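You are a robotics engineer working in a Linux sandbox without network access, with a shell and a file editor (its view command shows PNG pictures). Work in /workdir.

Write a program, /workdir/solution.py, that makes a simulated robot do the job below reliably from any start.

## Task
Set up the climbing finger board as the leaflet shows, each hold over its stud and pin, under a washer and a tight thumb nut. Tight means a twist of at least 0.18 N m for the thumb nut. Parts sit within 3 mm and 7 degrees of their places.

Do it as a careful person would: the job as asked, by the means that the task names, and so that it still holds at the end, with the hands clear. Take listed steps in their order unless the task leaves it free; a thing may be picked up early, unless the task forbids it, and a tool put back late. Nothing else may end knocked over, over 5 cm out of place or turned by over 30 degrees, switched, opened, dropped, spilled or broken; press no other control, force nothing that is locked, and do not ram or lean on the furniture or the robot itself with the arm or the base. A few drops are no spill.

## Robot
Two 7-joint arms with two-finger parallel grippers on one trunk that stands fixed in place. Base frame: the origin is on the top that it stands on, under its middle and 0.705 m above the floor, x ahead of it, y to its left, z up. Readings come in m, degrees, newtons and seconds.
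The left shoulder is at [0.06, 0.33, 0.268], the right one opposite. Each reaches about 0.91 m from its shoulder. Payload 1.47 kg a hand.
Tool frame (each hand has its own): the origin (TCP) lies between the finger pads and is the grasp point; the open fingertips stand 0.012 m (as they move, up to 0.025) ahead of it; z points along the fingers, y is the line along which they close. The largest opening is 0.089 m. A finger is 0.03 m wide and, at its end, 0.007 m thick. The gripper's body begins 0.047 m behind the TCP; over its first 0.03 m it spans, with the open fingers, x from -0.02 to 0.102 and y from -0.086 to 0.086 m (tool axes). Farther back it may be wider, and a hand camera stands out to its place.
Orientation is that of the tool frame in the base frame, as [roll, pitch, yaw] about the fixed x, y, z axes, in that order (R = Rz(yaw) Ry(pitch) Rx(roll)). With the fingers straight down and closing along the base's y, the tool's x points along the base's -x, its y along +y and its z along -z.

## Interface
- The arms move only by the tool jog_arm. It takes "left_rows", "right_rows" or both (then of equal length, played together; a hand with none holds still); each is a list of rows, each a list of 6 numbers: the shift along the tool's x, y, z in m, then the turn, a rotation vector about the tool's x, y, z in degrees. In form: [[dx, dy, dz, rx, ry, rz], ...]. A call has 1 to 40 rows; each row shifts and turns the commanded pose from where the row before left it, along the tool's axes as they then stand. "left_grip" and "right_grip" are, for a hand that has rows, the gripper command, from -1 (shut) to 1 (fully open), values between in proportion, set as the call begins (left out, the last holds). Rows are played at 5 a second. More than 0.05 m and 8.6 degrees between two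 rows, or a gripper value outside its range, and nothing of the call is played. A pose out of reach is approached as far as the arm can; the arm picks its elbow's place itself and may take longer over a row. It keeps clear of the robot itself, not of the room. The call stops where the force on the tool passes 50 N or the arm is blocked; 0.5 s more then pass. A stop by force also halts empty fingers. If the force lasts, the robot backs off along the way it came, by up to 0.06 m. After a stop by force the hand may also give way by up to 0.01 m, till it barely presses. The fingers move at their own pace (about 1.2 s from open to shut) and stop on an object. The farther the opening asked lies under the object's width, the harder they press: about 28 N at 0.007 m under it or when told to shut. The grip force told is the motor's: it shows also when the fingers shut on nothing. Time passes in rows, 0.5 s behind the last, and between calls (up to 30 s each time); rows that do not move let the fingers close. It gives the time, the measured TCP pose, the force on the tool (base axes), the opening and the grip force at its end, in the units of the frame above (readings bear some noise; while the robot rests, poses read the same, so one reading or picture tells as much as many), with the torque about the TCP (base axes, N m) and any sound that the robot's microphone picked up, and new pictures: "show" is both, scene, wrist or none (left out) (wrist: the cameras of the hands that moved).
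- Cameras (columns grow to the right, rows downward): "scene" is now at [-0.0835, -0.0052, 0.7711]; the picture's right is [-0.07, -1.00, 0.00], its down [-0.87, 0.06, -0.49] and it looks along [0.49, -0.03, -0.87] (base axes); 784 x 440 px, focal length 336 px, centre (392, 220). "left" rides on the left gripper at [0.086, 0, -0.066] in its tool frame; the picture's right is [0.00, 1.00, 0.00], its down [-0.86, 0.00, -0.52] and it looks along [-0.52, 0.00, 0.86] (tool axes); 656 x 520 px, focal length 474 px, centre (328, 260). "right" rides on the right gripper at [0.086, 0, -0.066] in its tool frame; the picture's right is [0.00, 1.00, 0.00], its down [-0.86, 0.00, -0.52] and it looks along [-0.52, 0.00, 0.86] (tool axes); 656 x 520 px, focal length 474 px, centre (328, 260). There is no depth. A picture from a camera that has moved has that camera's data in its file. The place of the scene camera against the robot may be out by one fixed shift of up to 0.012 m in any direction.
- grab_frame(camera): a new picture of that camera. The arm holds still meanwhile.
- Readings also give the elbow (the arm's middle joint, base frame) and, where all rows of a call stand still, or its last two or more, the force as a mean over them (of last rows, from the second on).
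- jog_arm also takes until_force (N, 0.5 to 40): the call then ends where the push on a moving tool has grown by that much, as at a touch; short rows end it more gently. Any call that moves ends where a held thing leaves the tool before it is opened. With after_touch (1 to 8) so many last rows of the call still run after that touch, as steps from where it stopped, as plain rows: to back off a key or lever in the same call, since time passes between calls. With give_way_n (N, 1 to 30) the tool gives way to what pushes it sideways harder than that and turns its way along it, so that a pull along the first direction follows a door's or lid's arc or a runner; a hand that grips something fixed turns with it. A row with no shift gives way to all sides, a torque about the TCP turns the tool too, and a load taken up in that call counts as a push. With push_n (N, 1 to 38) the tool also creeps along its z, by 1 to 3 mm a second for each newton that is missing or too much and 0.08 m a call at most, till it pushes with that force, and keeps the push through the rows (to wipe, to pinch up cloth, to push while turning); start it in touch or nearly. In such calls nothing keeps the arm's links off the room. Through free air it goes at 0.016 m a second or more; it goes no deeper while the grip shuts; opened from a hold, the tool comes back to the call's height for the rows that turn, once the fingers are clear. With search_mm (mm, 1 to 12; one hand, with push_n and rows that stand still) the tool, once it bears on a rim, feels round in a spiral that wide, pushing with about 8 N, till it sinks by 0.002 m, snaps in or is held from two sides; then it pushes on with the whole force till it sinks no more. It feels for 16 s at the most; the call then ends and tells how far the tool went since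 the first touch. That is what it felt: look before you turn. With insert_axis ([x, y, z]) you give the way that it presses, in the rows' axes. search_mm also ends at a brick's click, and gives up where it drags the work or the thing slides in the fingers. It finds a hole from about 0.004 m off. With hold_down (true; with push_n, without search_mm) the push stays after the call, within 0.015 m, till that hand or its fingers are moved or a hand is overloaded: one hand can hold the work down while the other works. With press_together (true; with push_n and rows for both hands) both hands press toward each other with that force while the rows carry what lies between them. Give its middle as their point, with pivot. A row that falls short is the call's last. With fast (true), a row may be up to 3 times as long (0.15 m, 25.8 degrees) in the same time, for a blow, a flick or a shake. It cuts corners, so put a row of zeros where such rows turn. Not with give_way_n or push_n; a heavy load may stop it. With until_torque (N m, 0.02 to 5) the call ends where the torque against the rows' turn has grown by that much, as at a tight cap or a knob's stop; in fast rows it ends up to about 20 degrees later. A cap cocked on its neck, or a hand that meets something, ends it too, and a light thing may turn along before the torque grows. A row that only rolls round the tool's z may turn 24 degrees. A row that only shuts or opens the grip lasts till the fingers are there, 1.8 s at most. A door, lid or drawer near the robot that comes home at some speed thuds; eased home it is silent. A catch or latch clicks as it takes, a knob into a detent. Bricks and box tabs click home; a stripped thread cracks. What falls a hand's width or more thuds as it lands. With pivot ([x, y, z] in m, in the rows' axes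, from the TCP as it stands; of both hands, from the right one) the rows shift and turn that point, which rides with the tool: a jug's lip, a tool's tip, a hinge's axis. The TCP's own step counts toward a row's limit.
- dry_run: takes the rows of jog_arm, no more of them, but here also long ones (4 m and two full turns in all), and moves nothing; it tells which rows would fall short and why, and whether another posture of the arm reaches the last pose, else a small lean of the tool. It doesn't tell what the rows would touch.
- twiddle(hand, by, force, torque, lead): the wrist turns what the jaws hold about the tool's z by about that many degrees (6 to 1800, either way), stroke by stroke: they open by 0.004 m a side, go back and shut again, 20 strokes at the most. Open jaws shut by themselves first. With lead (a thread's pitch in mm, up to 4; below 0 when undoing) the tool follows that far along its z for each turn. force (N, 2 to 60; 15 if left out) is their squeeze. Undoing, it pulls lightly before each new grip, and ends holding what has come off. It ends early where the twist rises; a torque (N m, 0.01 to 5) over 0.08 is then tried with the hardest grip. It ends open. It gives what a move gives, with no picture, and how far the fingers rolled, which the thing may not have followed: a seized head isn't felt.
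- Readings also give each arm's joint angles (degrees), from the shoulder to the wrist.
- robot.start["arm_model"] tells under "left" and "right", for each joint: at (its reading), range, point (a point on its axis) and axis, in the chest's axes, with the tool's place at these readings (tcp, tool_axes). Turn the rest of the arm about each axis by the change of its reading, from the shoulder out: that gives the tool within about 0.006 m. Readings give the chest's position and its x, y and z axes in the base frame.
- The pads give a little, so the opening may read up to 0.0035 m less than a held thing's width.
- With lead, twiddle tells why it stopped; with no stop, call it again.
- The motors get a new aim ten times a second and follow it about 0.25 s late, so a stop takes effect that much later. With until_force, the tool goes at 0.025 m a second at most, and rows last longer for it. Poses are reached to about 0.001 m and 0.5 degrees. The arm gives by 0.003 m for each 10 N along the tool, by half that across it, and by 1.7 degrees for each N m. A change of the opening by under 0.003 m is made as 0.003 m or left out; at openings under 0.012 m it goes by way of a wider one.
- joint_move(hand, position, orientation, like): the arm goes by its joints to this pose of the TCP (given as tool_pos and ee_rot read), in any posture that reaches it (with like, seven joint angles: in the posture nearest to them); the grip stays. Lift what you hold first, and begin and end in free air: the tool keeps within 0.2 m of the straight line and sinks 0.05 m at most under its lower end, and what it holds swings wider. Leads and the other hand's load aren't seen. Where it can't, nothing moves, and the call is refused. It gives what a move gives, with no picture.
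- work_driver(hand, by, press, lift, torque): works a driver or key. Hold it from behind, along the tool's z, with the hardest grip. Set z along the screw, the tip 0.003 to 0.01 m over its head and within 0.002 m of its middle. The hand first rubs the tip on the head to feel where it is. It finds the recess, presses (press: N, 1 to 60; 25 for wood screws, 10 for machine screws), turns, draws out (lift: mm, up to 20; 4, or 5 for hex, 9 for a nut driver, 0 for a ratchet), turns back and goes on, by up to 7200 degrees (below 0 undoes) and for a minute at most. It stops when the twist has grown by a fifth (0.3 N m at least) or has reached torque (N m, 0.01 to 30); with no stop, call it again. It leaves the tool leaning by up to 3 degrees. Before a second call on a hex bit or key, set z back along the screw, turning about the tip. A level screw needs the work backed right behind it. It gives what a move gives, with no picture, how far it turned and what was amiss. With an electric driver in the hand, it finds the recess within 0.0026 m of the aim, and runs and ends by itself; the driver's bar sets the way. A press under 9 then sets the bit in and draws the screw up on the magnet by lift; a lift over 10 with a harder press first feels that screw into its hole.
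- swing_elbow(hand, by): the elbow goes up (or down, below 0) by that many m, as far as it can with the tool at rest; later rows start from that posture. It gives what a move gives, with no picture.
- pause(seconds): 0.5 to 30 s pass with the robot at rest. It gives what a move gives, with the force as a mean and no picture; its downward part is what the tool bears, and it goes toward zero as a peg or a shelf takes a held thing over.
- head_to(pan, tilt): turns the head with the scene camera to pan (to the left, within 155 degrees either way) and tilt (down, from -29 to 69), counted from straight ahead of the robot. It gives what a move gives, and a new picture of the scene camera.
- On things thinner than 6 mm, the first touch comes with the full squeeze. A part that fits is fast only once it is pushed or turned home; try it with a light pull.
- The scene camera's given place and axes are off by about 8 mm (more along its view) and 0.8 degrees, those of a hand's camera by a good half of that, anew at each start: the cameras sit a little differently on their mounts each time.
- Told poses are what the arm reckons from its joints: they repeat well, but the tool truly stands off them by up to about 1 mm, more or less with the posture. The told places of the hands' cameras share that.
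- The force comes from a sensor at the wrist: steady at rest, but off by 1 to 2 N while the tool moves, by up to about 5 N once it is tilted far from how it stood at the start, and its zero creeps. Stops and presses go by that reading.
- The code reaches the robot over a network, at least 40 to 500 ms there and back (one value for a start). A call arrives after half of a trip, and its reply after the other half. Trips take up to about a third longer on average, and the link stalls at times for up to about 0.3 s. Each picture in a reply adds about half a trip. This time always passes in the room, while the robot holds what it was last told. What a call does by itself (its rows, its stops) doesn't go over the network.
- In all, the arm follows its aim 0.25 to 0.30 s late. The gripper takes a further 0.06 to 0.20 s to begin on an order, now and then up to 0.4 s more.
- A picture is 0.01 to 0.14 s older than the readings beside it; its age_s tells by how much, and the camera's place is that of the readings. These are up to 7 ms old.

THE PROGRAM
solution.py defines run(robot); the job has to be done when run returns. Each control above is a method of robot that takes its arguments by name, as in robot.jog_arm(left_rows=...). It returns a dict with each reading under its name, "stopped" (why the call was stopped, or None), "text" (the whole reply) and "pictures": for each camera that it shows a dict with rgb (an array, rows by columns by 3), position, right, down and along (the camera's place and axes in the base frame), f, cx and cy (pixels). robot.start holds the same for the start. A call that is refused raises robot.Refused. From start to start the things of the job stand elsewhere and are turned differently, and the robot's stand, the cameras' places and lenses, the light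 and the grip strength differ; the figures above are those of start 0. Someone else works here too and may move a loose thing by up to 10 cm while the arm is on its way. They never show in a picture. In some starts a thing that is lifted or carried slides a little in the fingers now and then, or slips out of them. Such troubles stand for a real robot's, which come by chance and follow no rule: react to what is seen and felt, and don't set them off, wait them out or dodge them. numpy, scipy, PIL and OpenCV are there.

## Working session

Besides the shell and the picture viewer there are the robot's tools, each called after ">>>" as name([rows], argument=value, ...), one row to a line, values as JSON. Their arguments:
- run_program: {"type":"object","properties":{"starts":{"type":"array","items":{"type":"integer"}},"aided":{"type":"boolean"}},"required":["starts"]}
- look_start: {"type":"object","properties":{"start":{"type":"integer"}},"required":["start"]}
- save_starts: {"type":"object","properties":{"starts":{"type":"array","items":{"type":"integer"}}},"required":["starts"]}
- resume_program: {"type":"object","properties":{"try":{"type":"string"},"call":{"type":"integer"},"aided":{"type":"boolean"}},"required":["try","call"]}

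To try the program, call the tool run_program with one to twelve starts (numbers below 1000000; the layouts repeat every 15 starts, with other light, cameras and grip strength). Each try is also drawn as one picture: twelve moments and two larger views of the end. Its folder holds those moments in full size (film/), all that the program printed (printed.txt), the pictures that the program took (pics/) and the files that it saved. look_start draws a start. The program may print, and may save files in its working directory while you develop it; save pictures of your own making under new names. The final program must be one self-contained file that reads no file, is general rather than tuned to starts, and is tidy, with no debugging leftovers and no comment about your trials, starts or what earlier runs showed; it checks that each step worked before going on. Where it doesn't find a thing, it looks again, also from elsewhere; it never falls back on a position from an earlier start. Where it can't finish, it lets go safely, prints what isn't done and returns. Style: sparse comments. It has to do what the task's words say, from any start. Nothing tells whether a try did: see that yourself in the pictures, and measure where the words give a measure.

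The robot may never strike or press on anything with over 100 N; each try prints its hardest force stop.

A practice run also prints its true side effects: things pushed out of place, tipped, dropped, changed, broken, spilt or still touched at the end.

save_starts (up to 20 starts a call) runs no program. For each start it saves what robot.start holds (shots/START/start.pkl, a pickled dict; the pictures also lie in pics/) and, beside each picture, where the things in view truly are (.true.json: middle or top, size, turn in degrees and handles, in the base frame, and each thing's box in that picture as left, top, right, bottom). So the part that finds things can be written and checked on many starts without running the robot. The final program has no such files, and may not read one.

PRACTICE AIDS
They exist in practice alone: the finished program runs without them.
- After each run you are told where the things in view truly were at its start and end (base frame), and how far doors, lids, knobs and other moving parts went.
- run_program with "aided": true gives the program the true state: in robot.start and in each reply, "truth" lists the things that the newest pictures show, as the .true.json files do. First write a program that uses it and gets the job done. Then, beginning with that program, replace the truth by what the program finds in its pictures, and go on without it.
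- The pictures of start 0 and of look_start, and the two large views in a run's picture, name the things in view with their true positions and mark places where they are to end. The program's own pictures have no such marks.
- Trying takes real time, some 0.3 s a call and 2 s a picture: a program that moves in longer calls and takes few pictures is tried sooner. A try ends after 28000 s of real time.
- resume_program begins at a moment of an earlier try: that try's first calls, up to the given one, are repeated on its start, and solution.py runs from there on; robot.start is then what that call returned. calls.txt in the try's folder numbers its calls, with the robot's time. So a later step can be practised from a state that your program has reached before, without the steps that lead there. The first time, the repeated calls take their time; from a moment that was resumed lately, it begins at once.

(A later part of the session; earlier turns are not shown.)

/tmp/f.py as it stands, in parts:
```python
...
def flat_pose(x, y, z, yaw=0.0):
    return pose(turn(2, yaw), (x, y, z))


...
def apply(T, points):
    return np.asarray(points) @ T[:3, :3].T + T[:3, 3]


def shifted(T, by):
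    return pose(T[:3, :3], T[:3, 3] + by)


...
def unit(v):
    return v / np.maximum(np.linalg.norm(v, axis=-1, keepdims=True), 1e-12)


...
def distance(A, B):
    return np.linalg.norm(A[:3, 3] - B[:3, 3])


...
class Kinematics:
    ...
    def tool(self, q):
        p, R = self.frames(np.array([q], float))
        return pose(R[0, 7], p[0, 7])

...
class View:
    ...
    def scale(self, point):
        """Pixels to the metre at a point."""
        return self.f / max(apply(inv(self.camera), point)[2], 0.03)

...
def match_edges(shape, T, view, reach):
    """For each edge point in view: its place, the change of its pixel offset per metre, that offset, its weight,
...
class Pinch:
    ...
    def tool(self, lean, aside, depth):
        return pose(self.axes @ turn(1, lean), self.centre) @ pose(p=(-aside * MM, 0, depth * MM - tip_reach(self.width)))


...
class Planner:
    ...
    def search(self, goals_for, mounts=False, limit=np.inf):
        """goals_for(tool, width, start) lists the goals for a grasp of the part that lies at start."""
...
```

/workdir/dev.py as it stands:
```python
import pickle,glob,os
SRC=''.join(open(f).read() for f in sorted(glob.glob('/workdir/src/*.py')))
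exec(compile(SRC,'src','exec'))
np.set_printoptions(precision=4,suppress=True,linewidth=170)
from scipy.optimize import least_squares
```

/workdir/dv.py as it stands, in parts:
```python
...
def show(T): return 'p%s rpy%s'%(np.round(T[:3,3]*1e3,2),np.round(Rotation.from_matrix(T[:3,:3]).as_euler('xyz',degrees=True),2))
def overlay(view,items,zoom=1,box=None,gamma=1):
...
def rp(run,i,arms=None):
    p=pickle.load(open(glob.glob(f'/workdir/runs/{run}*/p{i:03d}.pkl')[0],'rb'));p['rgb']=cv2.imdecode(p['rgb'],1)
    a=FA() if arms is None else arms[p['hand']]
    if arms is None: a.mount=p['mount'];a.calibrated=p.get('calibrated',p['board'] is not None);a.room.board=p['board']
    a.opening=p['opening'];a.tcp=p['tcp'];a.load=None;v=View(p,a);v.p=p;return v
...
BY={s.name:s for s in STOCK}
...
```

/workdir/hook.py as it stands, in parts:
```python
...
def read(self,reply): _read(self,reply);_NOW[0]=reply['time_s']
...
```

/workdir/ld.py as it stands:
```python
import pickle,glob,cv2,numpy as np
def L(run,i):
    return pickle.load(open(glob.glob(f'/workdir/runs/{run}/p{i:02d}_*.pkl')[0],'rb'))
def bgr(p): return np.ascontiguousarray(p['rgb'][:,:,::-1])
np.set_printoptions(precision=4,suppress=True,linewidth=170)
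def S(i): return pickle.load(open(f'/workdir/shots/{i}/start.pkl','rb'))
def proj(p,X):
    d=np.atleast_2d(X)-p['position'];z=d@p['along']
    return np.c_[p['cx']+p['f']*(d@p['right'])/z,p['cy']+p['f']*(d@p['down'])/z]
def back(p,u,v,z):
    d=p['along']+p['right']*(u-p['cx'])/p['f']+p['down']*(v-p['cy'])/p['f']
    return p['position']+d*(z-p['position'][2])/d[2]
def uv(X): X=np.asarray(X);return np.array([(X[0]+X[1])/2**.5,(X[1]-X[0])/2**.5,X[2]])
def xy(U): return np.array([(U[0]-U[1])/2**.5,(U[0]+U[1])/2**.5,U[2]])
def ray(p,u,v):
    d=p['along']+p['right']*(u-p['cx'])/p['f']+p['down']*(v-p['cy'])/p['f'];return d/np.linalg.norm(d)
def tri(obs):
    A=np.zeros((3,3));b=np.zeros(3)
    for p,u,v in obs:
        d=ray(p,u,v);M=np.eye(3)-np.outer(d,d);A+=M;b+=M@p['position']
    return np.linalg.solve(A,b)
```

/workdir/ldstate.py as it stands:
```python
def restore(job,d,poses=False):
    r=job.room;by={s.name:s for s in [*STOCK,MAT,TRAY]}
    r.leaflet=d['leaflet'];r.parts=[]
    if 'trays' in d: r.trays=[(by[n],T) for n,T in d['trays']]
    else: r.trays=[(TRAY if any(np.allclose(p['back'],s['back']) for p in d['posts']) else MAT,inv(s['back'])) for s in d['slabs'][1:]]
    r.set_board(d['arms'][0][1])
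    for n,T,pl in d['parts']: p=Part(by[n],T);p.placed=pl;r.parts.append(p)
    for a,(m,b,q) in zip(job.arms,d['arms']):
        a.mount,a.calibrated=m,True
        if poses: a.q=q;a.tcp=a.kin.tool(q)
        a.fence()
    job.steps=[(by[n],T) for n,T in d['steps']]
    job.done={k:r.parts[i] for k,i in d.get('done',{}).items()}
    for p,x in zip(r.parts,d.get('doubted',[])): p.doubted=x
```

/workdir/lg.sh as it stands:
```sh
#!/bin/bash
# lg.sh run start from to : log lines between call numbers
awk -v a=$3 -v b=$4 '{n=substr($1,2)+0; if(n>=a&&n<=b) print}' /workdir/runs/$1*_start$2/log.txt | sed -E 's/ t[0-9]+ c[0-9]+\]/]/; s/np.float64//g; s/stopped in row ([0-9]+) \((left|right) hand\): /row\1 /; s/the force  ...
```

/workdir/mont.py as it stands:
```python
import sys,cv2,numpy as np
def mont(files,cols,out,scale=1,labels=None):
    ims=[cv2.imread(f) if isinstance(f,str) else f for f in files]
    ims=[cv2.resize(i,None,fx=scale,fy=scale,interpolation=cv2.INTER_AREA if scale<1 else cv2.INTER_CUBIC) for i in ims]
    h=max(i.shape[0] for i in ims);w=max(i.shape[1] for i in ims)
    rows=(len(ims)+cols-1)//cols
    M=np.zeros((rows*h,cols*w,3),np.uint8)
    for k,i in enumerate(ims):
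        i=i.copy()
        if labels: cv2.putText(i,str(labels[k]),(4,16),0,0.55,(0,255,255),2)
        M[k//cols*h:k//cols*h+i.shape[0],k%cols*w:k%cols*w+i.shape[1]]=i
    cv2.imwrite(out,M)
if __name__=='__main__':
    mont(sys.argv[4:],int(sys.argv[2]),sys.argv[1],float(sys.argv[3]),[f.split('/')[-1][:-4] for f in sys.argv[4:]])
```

View /workdir/v/a.png

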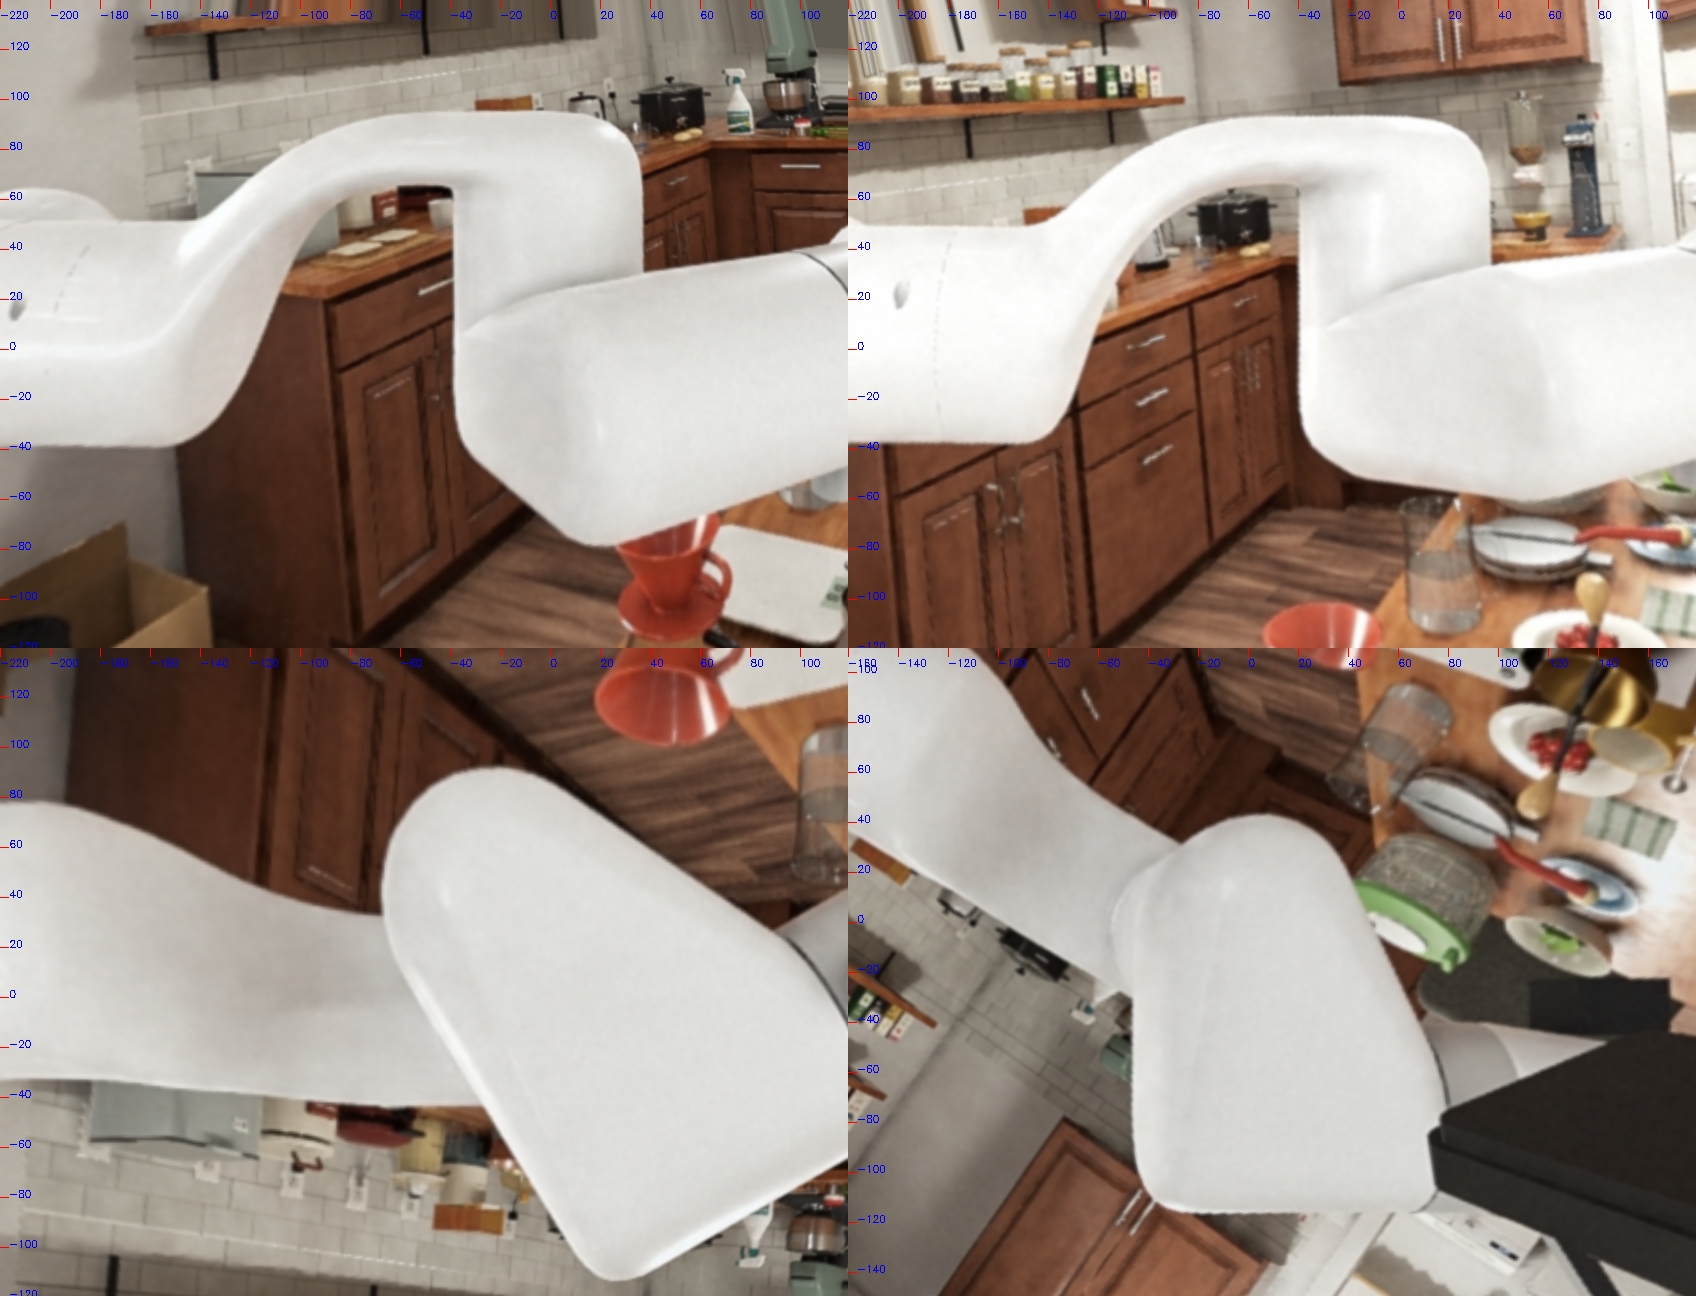

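```bash
cd /workdir && ./lg.sh 018 28 700 821 220 | grep -v -E "hemmed|swing_elbow"; cat > t4.py <<'E'
exec(open('dv.py').read())
ims=[]
for i in (143,144,145,146):
    v=rp('018_start28',i);print(i,show(v.tool),v.p['load'], show(v.tool@v.p['grip']) if v.p['load'] else '')
    ims.append(overlay(v,[(PEG,v.tool@v.p['grip'])] if v.p['load'] else []))
mont(ims,4,'v/a.png',.7,list(range(143,147)))
E
python t4.py
```

```text
[700 p141] left -1.0 F [0.5 1. 0.3] p[442.4 10.2 4.9] r[-0.2 0.1 60.0]
[705 p143] board p[414.5 95.3 -0.1] r[0.0 -0.0 45.1] sc 0.80 seen 0.44
[705 p143] seen_at peg p[-0.6 -0.8 -0.6] r[-0.8 0.1 -1.9] sc 0.99 h 0.99 seen 0.67
[705 p143] STEP 16
[705 p143] PLAN peg True left cost 4.3 p[784.7 359.0 28.6] r[180.0 -60.1 45.6] -> p[507.5 81.2 69.8] r[180.0 30.0 60.0] open 39
[709 p144] track peg p[780.7 354.9 14.0] r[-108.3 80.3 -62.5] sc 0.99 h 0.99 seen 1.00 last 0.99 moved 0.5 turn 3.7
[720 p145] track peg p[780.8 355.0 12.7] r[-99.2 78.5 -53.4] sc 0.99 h 0.99 seen 1.00 last 1.00 moved 0.6 turn 2.5
[729 p145] closed 24.9 of 25.0 F [ 0.2 0.7 -1. ] p[-0.9 0.1 -0.3] r[0.0 -0.4 0.3]
[735 p145] lifted [-0.2 -0.1 0. ]
[750 p145] left jog_arm {'until_force': 4} | row16 TOUCH | ~ F [ 0.1 1. -1.3] z90.5
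[752 p146] in hand peg [-0.82 -0.09 -0.36] [-0.75 3.15 -0.01] sc 0.49 h 0.49 seen 0.49 open 24.4
[752 p146] in hand peg [ 0.57 0.03 -3.05] [-0.16 -2.13 0.01] sc 0.85 h 0.85 seen 0.50 open 24.4
[752 p146] board p[414.1 95.4 -0.3] r[-0.0 -0.0 45.0] sc 0.60 seen 0.30
[753 p146] left jog_arm {} | row34 the force on the tool passed its limit at 54 N (the readings are from | stops so far: 1, the hardest at 54 N ~ F [-0.5 1.9 0.2] z55.2
[753 p146] TROUBLE the left arm fell short: row34 the force on the tool passed its limit at 54 N (the readings are from after the stop)
[754 p146] REFUSED joint_move was refused: it found no way there; nothing moved
[754 p146] refused leg 2 [ 134.2 -47.4 -102. 110.6 -20.4 60.2 97.8] [ 140. 12.21 -104.93 131.2 50.71 92.24 -25.77] p[208.2 2.2 209.3] r[131.9 21.2 -49.2] gap 60.1
[759 p147] in hand peg [ 0.01 -0.01 0.15] [ 0.07 1.07 -0.07] sc 0.19 h 0.19 seen 0.56 open 24.4
[776 p150] look_around [ 0.15 -0.08 0.02] 3 [] 17
[776 p150] PLAN peg True right cost 4.1 p[177.2 -38.7 39.7] r[-180.0 -49.8 -121.0] -> p[481.7 67.1 66.7] r[180.0 40.0 180.0] open 39
[780 p151] track peg p[146.1 -89.9 21.5] r[83.0 79.7 142.3] sc 0.98 h 0.98 seen 1.00 last 0.99 moved 1.1 turn 1.3
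[782 p152] track peg p[146.0 -90.0 21.3] r[86.4 78.7 145.7] sc 0.98 h 0.98 seen 1.00 last 0.98 moved 0.5 turn 1.3
[784 p152] closed 24.9 of 25.0 F [-0.3 0.1 -0.8] p[-0.4 0.3 -0.4] r[0.1 -0.3 -0.2]
[785 p152] lifted [ 0. 0. -0.2]
[790 p153] in hand peg [ 0.18 -0.07 -0.48] [ 0.35 0.87 -0.01] sc 0.85 h 0.85 seen 0.15 open 24.9
[790 p153] in hand peg [ 0.06 0.21 -0.67] [-0.24 2.58 -0.02] sc 0.88 h 0.88 seen 0.14 open 24.9
[790 p153] board p[413.8 96.3 0.7] r[0.0 -0.0 44.7] sc 0.92 seen 0.20
[793 p153] aimed p[-0.0 -0.4 0.0] r[0.1 -0.2 0.2]
[793 p153] left 24.0 F [-0.8 0.2 -1.1] p[498.5 67.2 30.6] r[0.1 -0.1 9.4]
[794 p153] right jog_arm {'until_force': 6} | row8 TOUCH | stops so far: 1, the hardest at 54 N ~ F [-0.9 0.2 -0.9] z84.3
[794 p153] left 16.3 F [-0.9 0.2 -0.9] p[498.5 67.8 22.9] r[0.1 -0.1 9.4]
[795 p153] right jog_arm {'until_force': 6} | row4 TOUCH | stops so far: 1, the hardest at 54 N ~ F [-1. 0.1 -0.8] z84.2
[795 p153] left 16.3 F [-1. 0.1 -0.8] p[498.4 68.1 22.9] r[-0.0 -0.3 9.3]
[797 p154] in hand peg [-0.02 0.18 0.07] [-0.02 -0.52 0.01] sc 0.92 h 0.92 seen 0.14 open 24.9
[797 p154] board p[413.8 96.3 1.2] r[0.0 0.0 44.7] sc 0.94 seen 0.19
[797 p154] aimed p[1.1 0.1 0.3] r[-0.1 -0.9 0.2]
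[797 p154] left 24.3 F [-0.6 0.2 -1. ] p[499.6 67.8 31.4] r[-0.1 -0.8 9.4]
[798 p154] right jog_arm {'until_force': 6} | row9 TOUCH | stops so far: 1, the hardest at 54 N ~ F [-0.9 0.2 -0.9] z84.2
[798 p154] left 15.9 F [-0.9 0.2 -0.9] p[498.7 68.2 23.0] r[-0.1 -0.8 9.4]
[799 p154] right jog_arm {'until_force': 6} | row4 TOUCH | stops so far: 1, the hardest at 54 N ~ F [-0.7 0.6 -1. ] z83.4
[799 p154] left 15.1 F [-0.7 0.6 -1. ] p[498.5 67.9 22.2] r[-0.1 -0.8 9.4]
[800 p154] left -0.7 F [-0.6 1. 1.5] p[498.6 68.1 6.4] r[-0.0 -0.9 9.3]
[805 p156] board p[413.5 96.2 0.8] r[0.0 0.0 44.8] sc 0.91 seen 0.20
[805 p156] seen_at peg p[2.3 -1.5 -0.8] r[-0.9 -1.2 -1.6] sc 0.98 h 0.98 seen 0.33
[816 p159] board p[414.2 95.3 0.2] r[-0.0 -0.1 45.0] sc 0.83 seen 0.96
[816 p159] seen_at dark rung p[-0.2 -0.1 -0.3] r[0.1 -0.5 -0.1] sc 0.81 h 0.92 seen 1.00
[816 p159] seen_at pale rung p[0.2 -0.5 -0.0] r[-1.4 -0.1 -0.1] sc 0.84 h 0.98 seen 1.00
[816 p159] seen_at peg p[0.1 -0.3 -0.3] r[0.1 0.0 -2.2] sc 0.96 h 0.96 seen 0.68
[816 p159] seen_at peg p[-0.3 -0.0 -0.3] r[0.2 -0.0 -1.5] sc 0.87 h 0.87 seen 0.68
[816 p159] seen_at peg p[0.1 0.7 -0.0] r[0.1 0.0 -2.2] sc 0.93 h 0.93 seen 0.68
143 p[784.3 359.1 117. ] rpy[179.9 -60.1  45.8] None 
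144 p[783.8 360.8  57.9] rpy[176.7 -57.   48.5] None 
145 p[507.3  80.   96.8] rpy[179.7  30.1  60. ] peg p[499.59  66.61 102.25] rpy[-179.76   -0.13 -112.62]
146 p[171.3 -47.7  49.6] rpy[-179.7  -62.1 -121. ] peg p[172.14 -46.1   34.8 ] rpy[-90.2   82.9  149.23]
```

View /workdir/v/a.png

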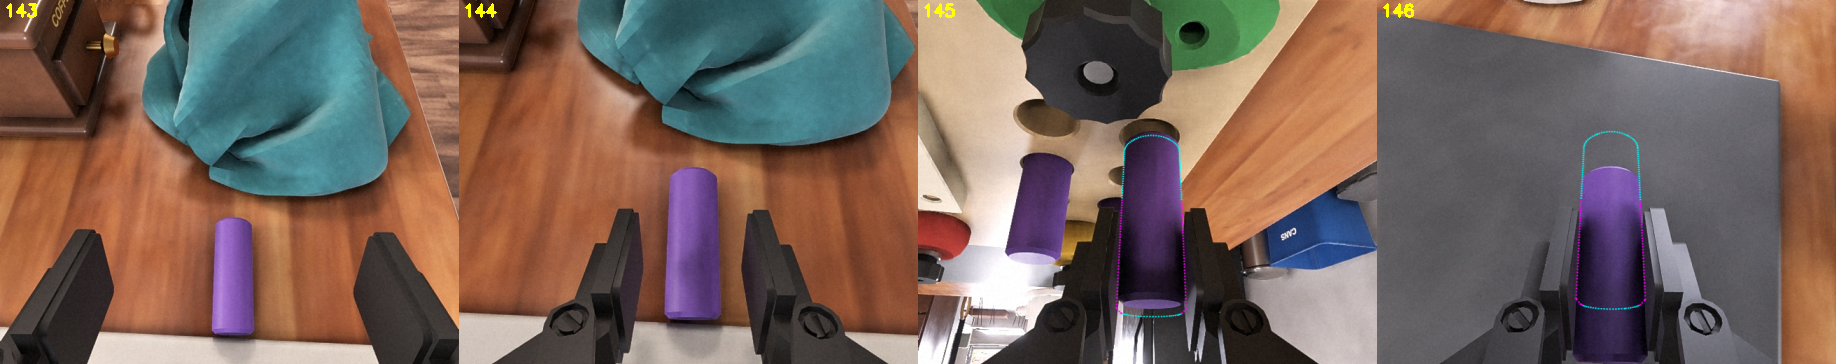

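```bash
cd /workdir && ./lg.sh 018 27 385 445 170 | grep -v -E "hemmed|swing_elbow|jog_arm"; echo; ./lg.sh 018 34 395 447 170 | grep -v -E "hemmed|swing_elbow|jog_arm"
```

```text
[394 p79] in hand washer [-0.01 0.01 -0.09] [-0.02 2.4 -0.03] sc 0.63 h 0.68 seen 0.75 open 21.6
[394 p79] in hand washer [ 2.04 0.02 -3.32] [-0.34 1.31 0.01] sc 0.77 h 0.76 seen 0.77 open 21.6
[394 p79] board p[414.9 92.4 0.2] r[-0.0 0.1 45.0] sc 0.90 seen 0.21
[395 p79] aimed p[0.2 -0.2 -0.1] r[-0.1 -0.2 0.3]
[395 p79] left 14.5 F [0. 0.2 0.2] p[529.7 136.1 70.0] r[-0.1 -0.2 0.2]
[396 p79] left 5.6 F [-0.1 0.1 0.9] p[529.9 136.1 61.1] r[-0.1 -0.2 0.2]
[397 p79] left 5.6 F [-0.2 0.1 1.1] p[530.0 136.1 61.1] r[-0.0 -0.2 0.3]
[399 p80] in hand washer [ 0.18 0.03 -0.2 ] [-0.09 -0.33 -0.04] sc 0.80 h 0.70 seen 0.77 open 21.6
[399 p80] board p[415.0 92.6 0.2] r[-0.0 0.0 44.9] sc 0.90 seen 0.21
[402 p80] aimed p[-0.3 0.9 0.7] r[0.0 0.1 0.3]
[402 p80] left 15.2 F [0.1 0.1 0.1] p[529.3 137.3 70.8] r[-0.1 0.1 0.2]
[403 p80] left 5.0 F [0.2 0.3 0.5] p[530.6 136.8 60.6] r[-0.1 -0.3 0.3]
[404 p80] left 5.0 F [0. 0.1 0.6] p[529.6 137.0 60.6] r[-0.1 -0.3 0.2]
[406 p81] in hand washer [ 0.12 -0.02 -0.11] [-0.15 -0.68 -0.01] sc 0.77 h 0.64 seen 0.76 open 21.6
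[406 p81] board p[414.9 92.7 0.2] r[-0.0 0.0 44.9] sc 0.91 seen 0.21
[409 p81] aimed p[0.2 -0.3 0.6] r[-0.1 -0.1 0.3]
[409 p81] left 15.1 F [0. 0.1 0.4] p[528.2 136.1 70.6] r[-0.2 -0.1 0.2]
[410 p81] left 4.1 F [0. 0.1 0.6] p[527.9 136.0 59.6] r[-0.1 -0.1 0.2]
[411 p81] left 4.1 F [0.1 0.1 0.6] p[527.8 136.0 59.6] r[-0.1 -0.1 0.2]
[413 p82] in hand washer [ 0.08 0.02 -0.1 ] [-0.2 -1.49 0.02] sc 0.84 h 0.74 seen 0.77 open 21.6
[413 p82] board p[415.1 92.5 0.0] r[-0.0 0.0 44.9] sc 0.89 seen 0.22
[416 p82] aimed p[0.4 -1.2 0.4] r[0.1 -0.0 0.4]
[416 p82] left 14.9 F [0.1 0. 0. ] p[531.7 135.1 70.3] r[0.0 -0.0 0.3]
[417 p82] left 4.9 F [0.1 0. 0.9] p[532.1 135.8 60.3] r[0.0 -0.0 0.3]
[418 p82] left 4.9 F [0. 0.2 0.9] p[532.2 135.9 60.3] r[0.0 -0.0 0.3]
[419 p82] TROUBLE the washer does not go home
[431 p85] board p[415.4 92.6 0.2] r[0.0 0.1 44.9] sc 0.86 seen 0.75
[431 p85] look_around [0.53 0.14 0.06] 3 [] 17
[431 p85] PLAN washer True left cost 2.2 p[575.0 152.4 51.6] r[-180.0 0.0 24.5] -> p[530.0 136.3 76.6] r[180.0 0.1 30.0] open 36
[433 p86] track washer p[574.6 151.9 25.9] r[0.0 -0.0 -5.9] sc 0.86 h 0.82 seen 1.00 last 0.85 moved 0.7 turn 0.4
[435 p87] track washer p[574.5 151.9 25.8] r[-0.0 0.0 -6.6] sc 0.87 h 0.89 seen 1.00 last 0.88 moved 0.1 turn 0.7
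[437 p87] closed 22.0 of 22.0 F [0. 0.4 0.2] p[0.6 0.7 -0.3] r[-0.1 0.0 -0.1]
[438 p87] lifted [ 0.1 0. -0.3]
[442 p88] in hand washer [0.06 0.03 0.04] [ 0.21 -0.43 0.03] sc 0.97 h 0.99 seen 0.77 open 22.0
[442 p88] board p[415.1 92.6 0.6] r[-0.0 0.1 44.7] sc 0.78 seen 0.35
[444 p88] aimed p[0.1 -0.2 -0.1] r[-0.1 0.2 0.2]
[444 p88] left 19.0 F [ 0.3 0.4 -0.2] p[530.0 135.6 70.4] r[-0.2 0.3 -0.1]
[445 p88] left 0.1 F [0.1 0.3 0.2] p[529.3 135.6 51.5] r[-0.2 0.3 -0.1]

[405 p80] in hand washer [ 0.01 -0.02 -0.09] [ 0.1 2.19 -0.01] sc 0.60 h 0.62 seen 0.76 open 21.7
[405 p80] in hand washer [ 1.42 -0.09 -1.57] [0.47 5.73 0.02] sc 0.73 h 0.56 seen 0.77 open 21.7
[405 p80] board p[415.3 93.7 0.9] r[0.0 -0.0 44.9] sc 0.85 seen 0.18
[408 p80] aimed p[0.5 -0.4 -0.4] r[-0.1 -0.0 0.1]
[408 p80] left 14.2 F [ 0.1 -0.1 0. ] p[530.5 136.8 70.5] r[-0.1 -0.0 0.0]
[409 p80] left 6.8 F [0.2 0.1 0.4] p[530.5 136.9 63.1] r[-0.1 -0.0 0.0]
[410 p80] left 6.5 F [ 0.2 0.1 -0.1] p[530.3 136.9 62.8] r[-0.1 0.1 0.0]
[412 p81] in hand washer [ 0.1 -0. -0.18] [-0.05 -4.89 -0.02] sc 0.70 h 0.52 seen 0.77 open 21.7
[412 p81] in hand washer [ 0.69 0. -1.14] [-0.18 -8.22 0.03] sc 0.75 h 0.68 seen 0.77 open 21.7
[412 p81] board p[415.3 93.3 1.0] r[0.0 -0.0 44.9] sc 0.83 seen 0.22
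[415 p81] aimed p[-0.7 0.1 -0.1] r[-0.3 0.0 0.3]
[415 p81] left 14.5 F [0.3 0. 0. ] p[529.2 137.1 70.9] r[-0.3 -0.0 0.3]
[416 p81] left 5.3 F [0.2 0.2 0.3] p[529.4 136.2 61.7] r[-0.4 -0.0 0.2]
[417 p81] left 5.4 F [0.2 0.1 0.6] p[529.6 136.8 61.8] r[-0.4 -0.0 0.2]
[419 p82] in hand washer [ 0.16 -0.01 -0.13] [-0.16 0.51 0.02] sc 0.71 h 0.53 seen 0.78 open 21.7
[419 p82] in hand washer [ 0.42 -0.01 -0.67] [-0.3 -0.95 0.02] sc 0.76 h 0.62 seen 0.77 open 21.7
[419 p82] board p[415.5 93.3 0.8] r[0.0 -0.0 44.9] sc 0.89 seen 0.17
[420 p82] aimed p[-0.4 0.3 0.1] r[0.4 0.4 0.3]
[420 p82] left 14.6 F [ 0.3 0.2 -0.3] p[528.1 137.3 70.9] r[0.4 0.4 0.3]
[421 p82] left 3.7 F [0.1 0.2 0.1] p[528.2 137.0 60.0] r[0.4 0.4 0.3]
[422 p82] left 3.6 F [-0.1 0.1 0.3] p[528.1 137.1 59.9] r[0.4 0.4 0.3]
[424 p83] in hand washer [ 0.02 0.02 -0.02] [-0.19 -0.42 0.01] sc 0.80 h 0.68 seen 0.77 open 21.7
[424 p83] board p[415.4 93.3 0.8] r[0.0 -0.0 44.9] sc 0.88 seen 0.17
[426 p83] aimed p[0.3 -0.0 -0.0] r[0.3 0.1 0.3]
[426 p83] left 14.5 F [ 0. 0.1 -0.1] p[531.9 136.9 70.8] r[0.3 0.1 0.3]
[427 p83] left 4.7 F [-0.1 0.1 0.3] p[532.3 136.1 61.0] r[0.3 0.2 0.3]
[428 p83] left 4.4 F [0.5 0.1 0.1] p[531.6 136.9 60.7] r[0.3 0.2 0.3]
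[429 p83] left 3.9 F [0.2 0. 0.1] p[531.8 136.7 60.2] r[0.3 0.2 0.3]
[430 p83] left 3.9 F [0.3 0.2 0.4] p[532.0 136.7 60.2] r[0.3 0.2 0.3]
[431 p83] TROUBLE the washer does not go home
[443 p86] board p[415.7 93.0 0.5] r[-0.0 0.0 44.8] sc 0.88 seen 0.77
[443 p86] look_around [0.53 0.14 0.06] 3 [] 16
```

```bash
cd /workdir && ./lg.sh 018 27 360 398 200 | grep -E "PLAN|track|closed|jog_arm"; ./lg.sh 018 34 370 412 200 | grep -E "PLAN|track|closed|jog_arm";  ./lg.sh 018 28 370 412 200 | grep -E "PLAN|track|closed|in hand|left [0-9]"; cat > t4.py <<'E'
exec(open('dv.py').read())
ims=[]
for run,ids in (('018_start27',(77,78,79,81)),('018_start34',(78,79,80,82))):
  for i in ids:
    v=rp(run,i)
    T=v.tool@v.p['grip'] if v.p['load'] else min([T for n,T in v.p['parts'] if n=='washer'],key=lambda T:distance(T,v.tool))
    ims.append(overlay(v,[(WASHER,T),(BOARD,v.p['board'])],zoom=2.2,box=(apply(T,WASHER.middle),200,220)))
mont(ims,4,'v/a.png',1,list(range(8)))
E
python t4.py
```

```text
[370 p78] track washer p[804.8 270.3 14.2] r[-0.0 -0.0 -8.4] sc 0.73 h 0.73 seen 1.00 last 0.68 moved 0.4 turn 1.1
[377 p78] closed 21.6 of 22.0 F [0.1 0.2 0.3] p[0.1 -0.1 0.2] r[-0.1 -0.1 0.0]
[396 p79] left jog_arm {'until_force': 3} | row8 TOUCH | ~ F [-0.1 0.1 0.9] z88.9
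[397 p79] left jog_arm {'until_force': 3} | row3 TOUCH | ~ F [-0.2 0.1 1.1] z88.9
[370 p78] track washer p[804.8 271.2 15.5] r[-0.0 -0.0 -9.9] sc 0.93 h 0.99 seen 1.00 last 0.93 moved 0.4 turn 1.4
[381 p79] track washer p[804.7 271.1 15.1] r[-0.0 -0.0 -10.4] sc 0.76 h 0.82 seen 1.00 last 0.71 moved 0.4 turn 0.5
[388 p79] closed 21.7 of 22.0 F [0.2 0.2 0.2] p[-0.1 0.5 0.6] r[0.1 -0.3 -0.2]
[409 p80] left jog_arm {'until_force': 3} | row7 TOUCH | ~ F [0.2 0.1 0.4] z88.2
[410 p80] left jog_arm {'until_force': 3} | row3 TOUCH | ~ F [ 0.2 0.1 -0.1] z87.9
[380 p81] track washer p[805.5 271.2 13.9] r[0.0 -0.0 -14.1] sc 0.65 h 0.58 seen 1.00 last 0.55 moved 0.9 turn 1.3
[387 p81] closed 21.6 of 22.0 F [ 0.4 0.4 -0.8] p[0.4 -0.7 0.1] r[0.0 -0.0 -0.1]
[404 p82] in hand washer [ 0.18 0. -0.13] [-0.21 2.62 0.02] sc 0.60 h 0.63 seen 0.75 open 21.6
[404 p82] in hand washer [ 1.84 0.01 -3.21] [-0.61 0.99 0.01] sc 0.80 h 0.70 seen 0.76 open 21.6
[407 p82] left 14.3 F [ 0.2 0.9 -0.8] p[531.2 136.7 70.0] r[-0.1 0.0 0.0]
[408 p82] left 4.8 F [ 0. 0.8 -0.3] p[531.2 136.5 60.5] r[-0.2 0.0 0.0]
[409 p82] left 4.8 F [ 0.1 0.9 -0.1] p[531.4 136.3 60.5] r[-0.1 0.0 0.0]
[411 p83] in hand washer [ 0.08 0.01 -0.14] [-0.29 -0.58 0. ] sc 0.78 h 0.67 seen 0.77 open 21.6
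```

View /workdir/v/a.png

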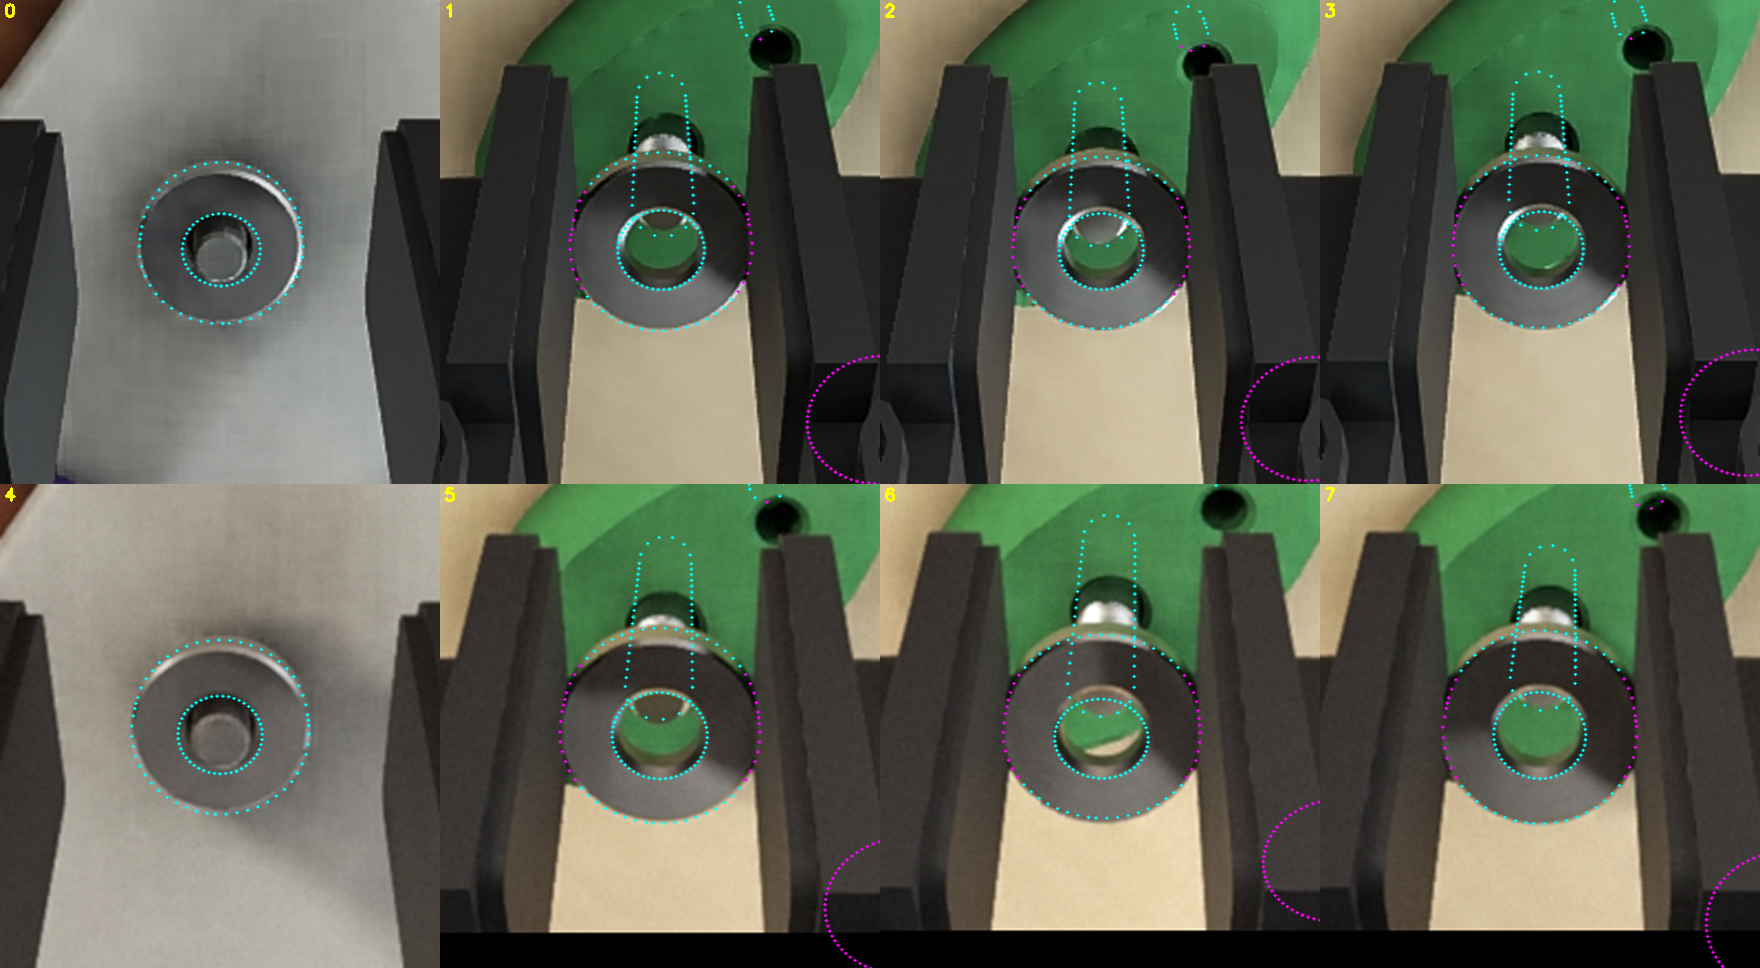

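```bash
cd /workdir && cat > st.py <<'E'
import re,glob,sys,collections
for f in sorted(glob.glob(f'runs/{sys.argv[1]}_*/log.txt')):
    out=[];cur=None
    for l in open(f):
        m=re.search(r'PLAN (.*) (True|False) (\w+) cost (\S+) p\[.*?\] r\[\S+ (\S+) ',l)
        if m: cur=[m.group(1).split()[-1][0].upper() if m.group(2)=='True' else m.group(1).split()[-1][0]+'~',0,float(m.group(5))];out.append(cur)
        if ' aimed ' in l: cur[1]+=1
    print(f.split('/')[1],' '.join(f"{n}{k if k!=1 else ''}"+(f'({l:.0f})' if abs(l)>5 else '') for n,k,l in out))
E
python st.py 018
cat > t4.py <<'E'
exec(open('dv.py').read())
import re
# apparent size of parts at their true height, from the close picture of each pick
res={}
for run in sorted(glob.glob('runs/018_*')):
    run=run[5:];prev=None
    for l in open(f'runs/{run}/log.txt'):
        m=re.match(r'\[\d+ p(\d+) .*\] track (.*) p\[(\S+) (\S+) (\S+)\] r\[(\S+) (\S+) (\S+)\] sc (\S+)',l)
        if not m or abs(float(m.group(6)))+abs(float(m.group(7)))>.2 or float(m.group(9))<.55: continue
        name=m.group(2);x,y,z=[float(m.group(k))*MM for k in (3,4,5)]
        zt=min((0,.009,.016,.026),key=lambda a:abs(a-z))
        v=rp(run,int(m.group(1))-1);shape=BY[name]
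        T=flat_pose(x,y,z,float(m.group(8)));mid=apply(T,shape.middle);ray=unit(mid-v.eye);T=shifted(T,ray*(zt-z)/ray[2])
        f=fit(shape,T,[v],(2,2,.01,.01,.01,5),reaches=(4,2.5,2,2))
        M,_=match_edges(shape,f.pose,v,2.5);sc=v.scale(mid)
        for hole in (0,1):
            k=(M[:,8]==hole)&(M[:,7]>.5)&(np.abs(M[:,6])<2)
            if k.sum()>8: res.setdefault((name.split()[-1],hole,sc>3000),[]).append((M[k,6].mean()/sc*1e3,(z-zt)*1e3))
for k in sorted(res): a=np.array(res[k]);print(k,len(a),'offset mm %.3f +- %.3f'%(a[:,0].mean(),a[:,0].std()),'z err %.2f +- %.2f'%(a[:,1].mean(),a[:,1].std()))
E
python t4.py
```

```text
018_start25 R R(30) H H(-10) H H W W(-10) W(-10) W(-20) N N N N P2 P P(10)
018_start26 R3 R(10) H H H H W3 W3 W2(-10) W3(-20) N N N2 N4(40) P P P3
018_start27 R2(-10) R H H H H W W2 W(-10) W4(-20) W N N N N(-27) P P P(10)
018_start28 R R3 H H2 H H W W2 W2(-10) W4(-20) W N2(-6) N0 N N3 N P P(-10) P0(-60) P2(-50)
018_start29 R R3 H H H H W2 W0 W(-10) W W(-30) N2 N N2 N P P(20) P(20)
018_start30 R(-10) R0 R0 R H H0 h~0 h~0
018_start32 R R H H H H W3 W2 W(-10) W3(-20) N N N(-29) N(-18) P P P3 R
018_start34 R R H H H H W2 W3 W(-10) W4(-20)
018_start35 R R H H(30) H H W W(10) W0(20) W(-20) W3(12) N N3 N4(16) N0(-40)
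018_start37 R0
('hold', 0, np.False_) 32 offset mm 0.085 +- 0.107 z err 0.39 +- 0.53
('hold', 0, np.True_) 34 offset mm 0.059 +- 0.124 z err 0.34 +- 0.51
('hold', 1, np.False_) 32 offset mm 0.001 +- 0.053 z err 0.39 +- 0.53
('hold', 1, np.True_) 34 offset mm 0.051 +- 0.040 z err 0.34 +- 0.51
('nut', 0, np.False_) 21 offset mm 0.139 +- 0.071 z err -0.07 +- 0.54
('nut', 0, np.True_) 22 offset mm 0.031 +- 0.066 z err 0.09 +- 0.52
('nut', 1, np.False_) 21 offset mm -0.187 +- 0.046 z err -0.07 +- 0.54
('nut', 1, np.True_) 21 offset mm -0.104 +- 0.105 z err 0.06 +- 0.52
('peg', 0, np.False_) 24 offset mm -0.138 +- 0.054 z err -1.26 +- 0.45
('peg', 0, np.True_) 10 offset mm -0.120 +- 0.058 z err -1.63 +- 0.52
('rung', 0, np.False_) 18 offset mm -0.003 +- 0.091 z err 0.00 +- 0.43
('rung', 0, np.True_) 19 offset mm -0.043 +- 0.075 z err -0.15 +- 0.45
('rung', 1, np.False_) 18 offset mm -0.254 +- 0.071 z err 0.00 +- 0.43
('rung', 1, np.True_) 19 offset mm -0.192 +- 0.052 z err -0.15 +- 0.45
('washer', 0, np.False_) 34 offset mm -0.231 +- 0.085 z err -0.89 +- 0.71
('washer', 0, np.True_) 32 offset mm -0.088 +- 0.074 z err -0.87 +- 0.66
('washer', 1, np.False_) 34 offset mm -0.037 +- 0.058 z err -0.89 +- 0.71
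('washer', 1, np.True_) 32 offset mm -0.067 +- 0.080 z err -0.87 +- 0.66
```

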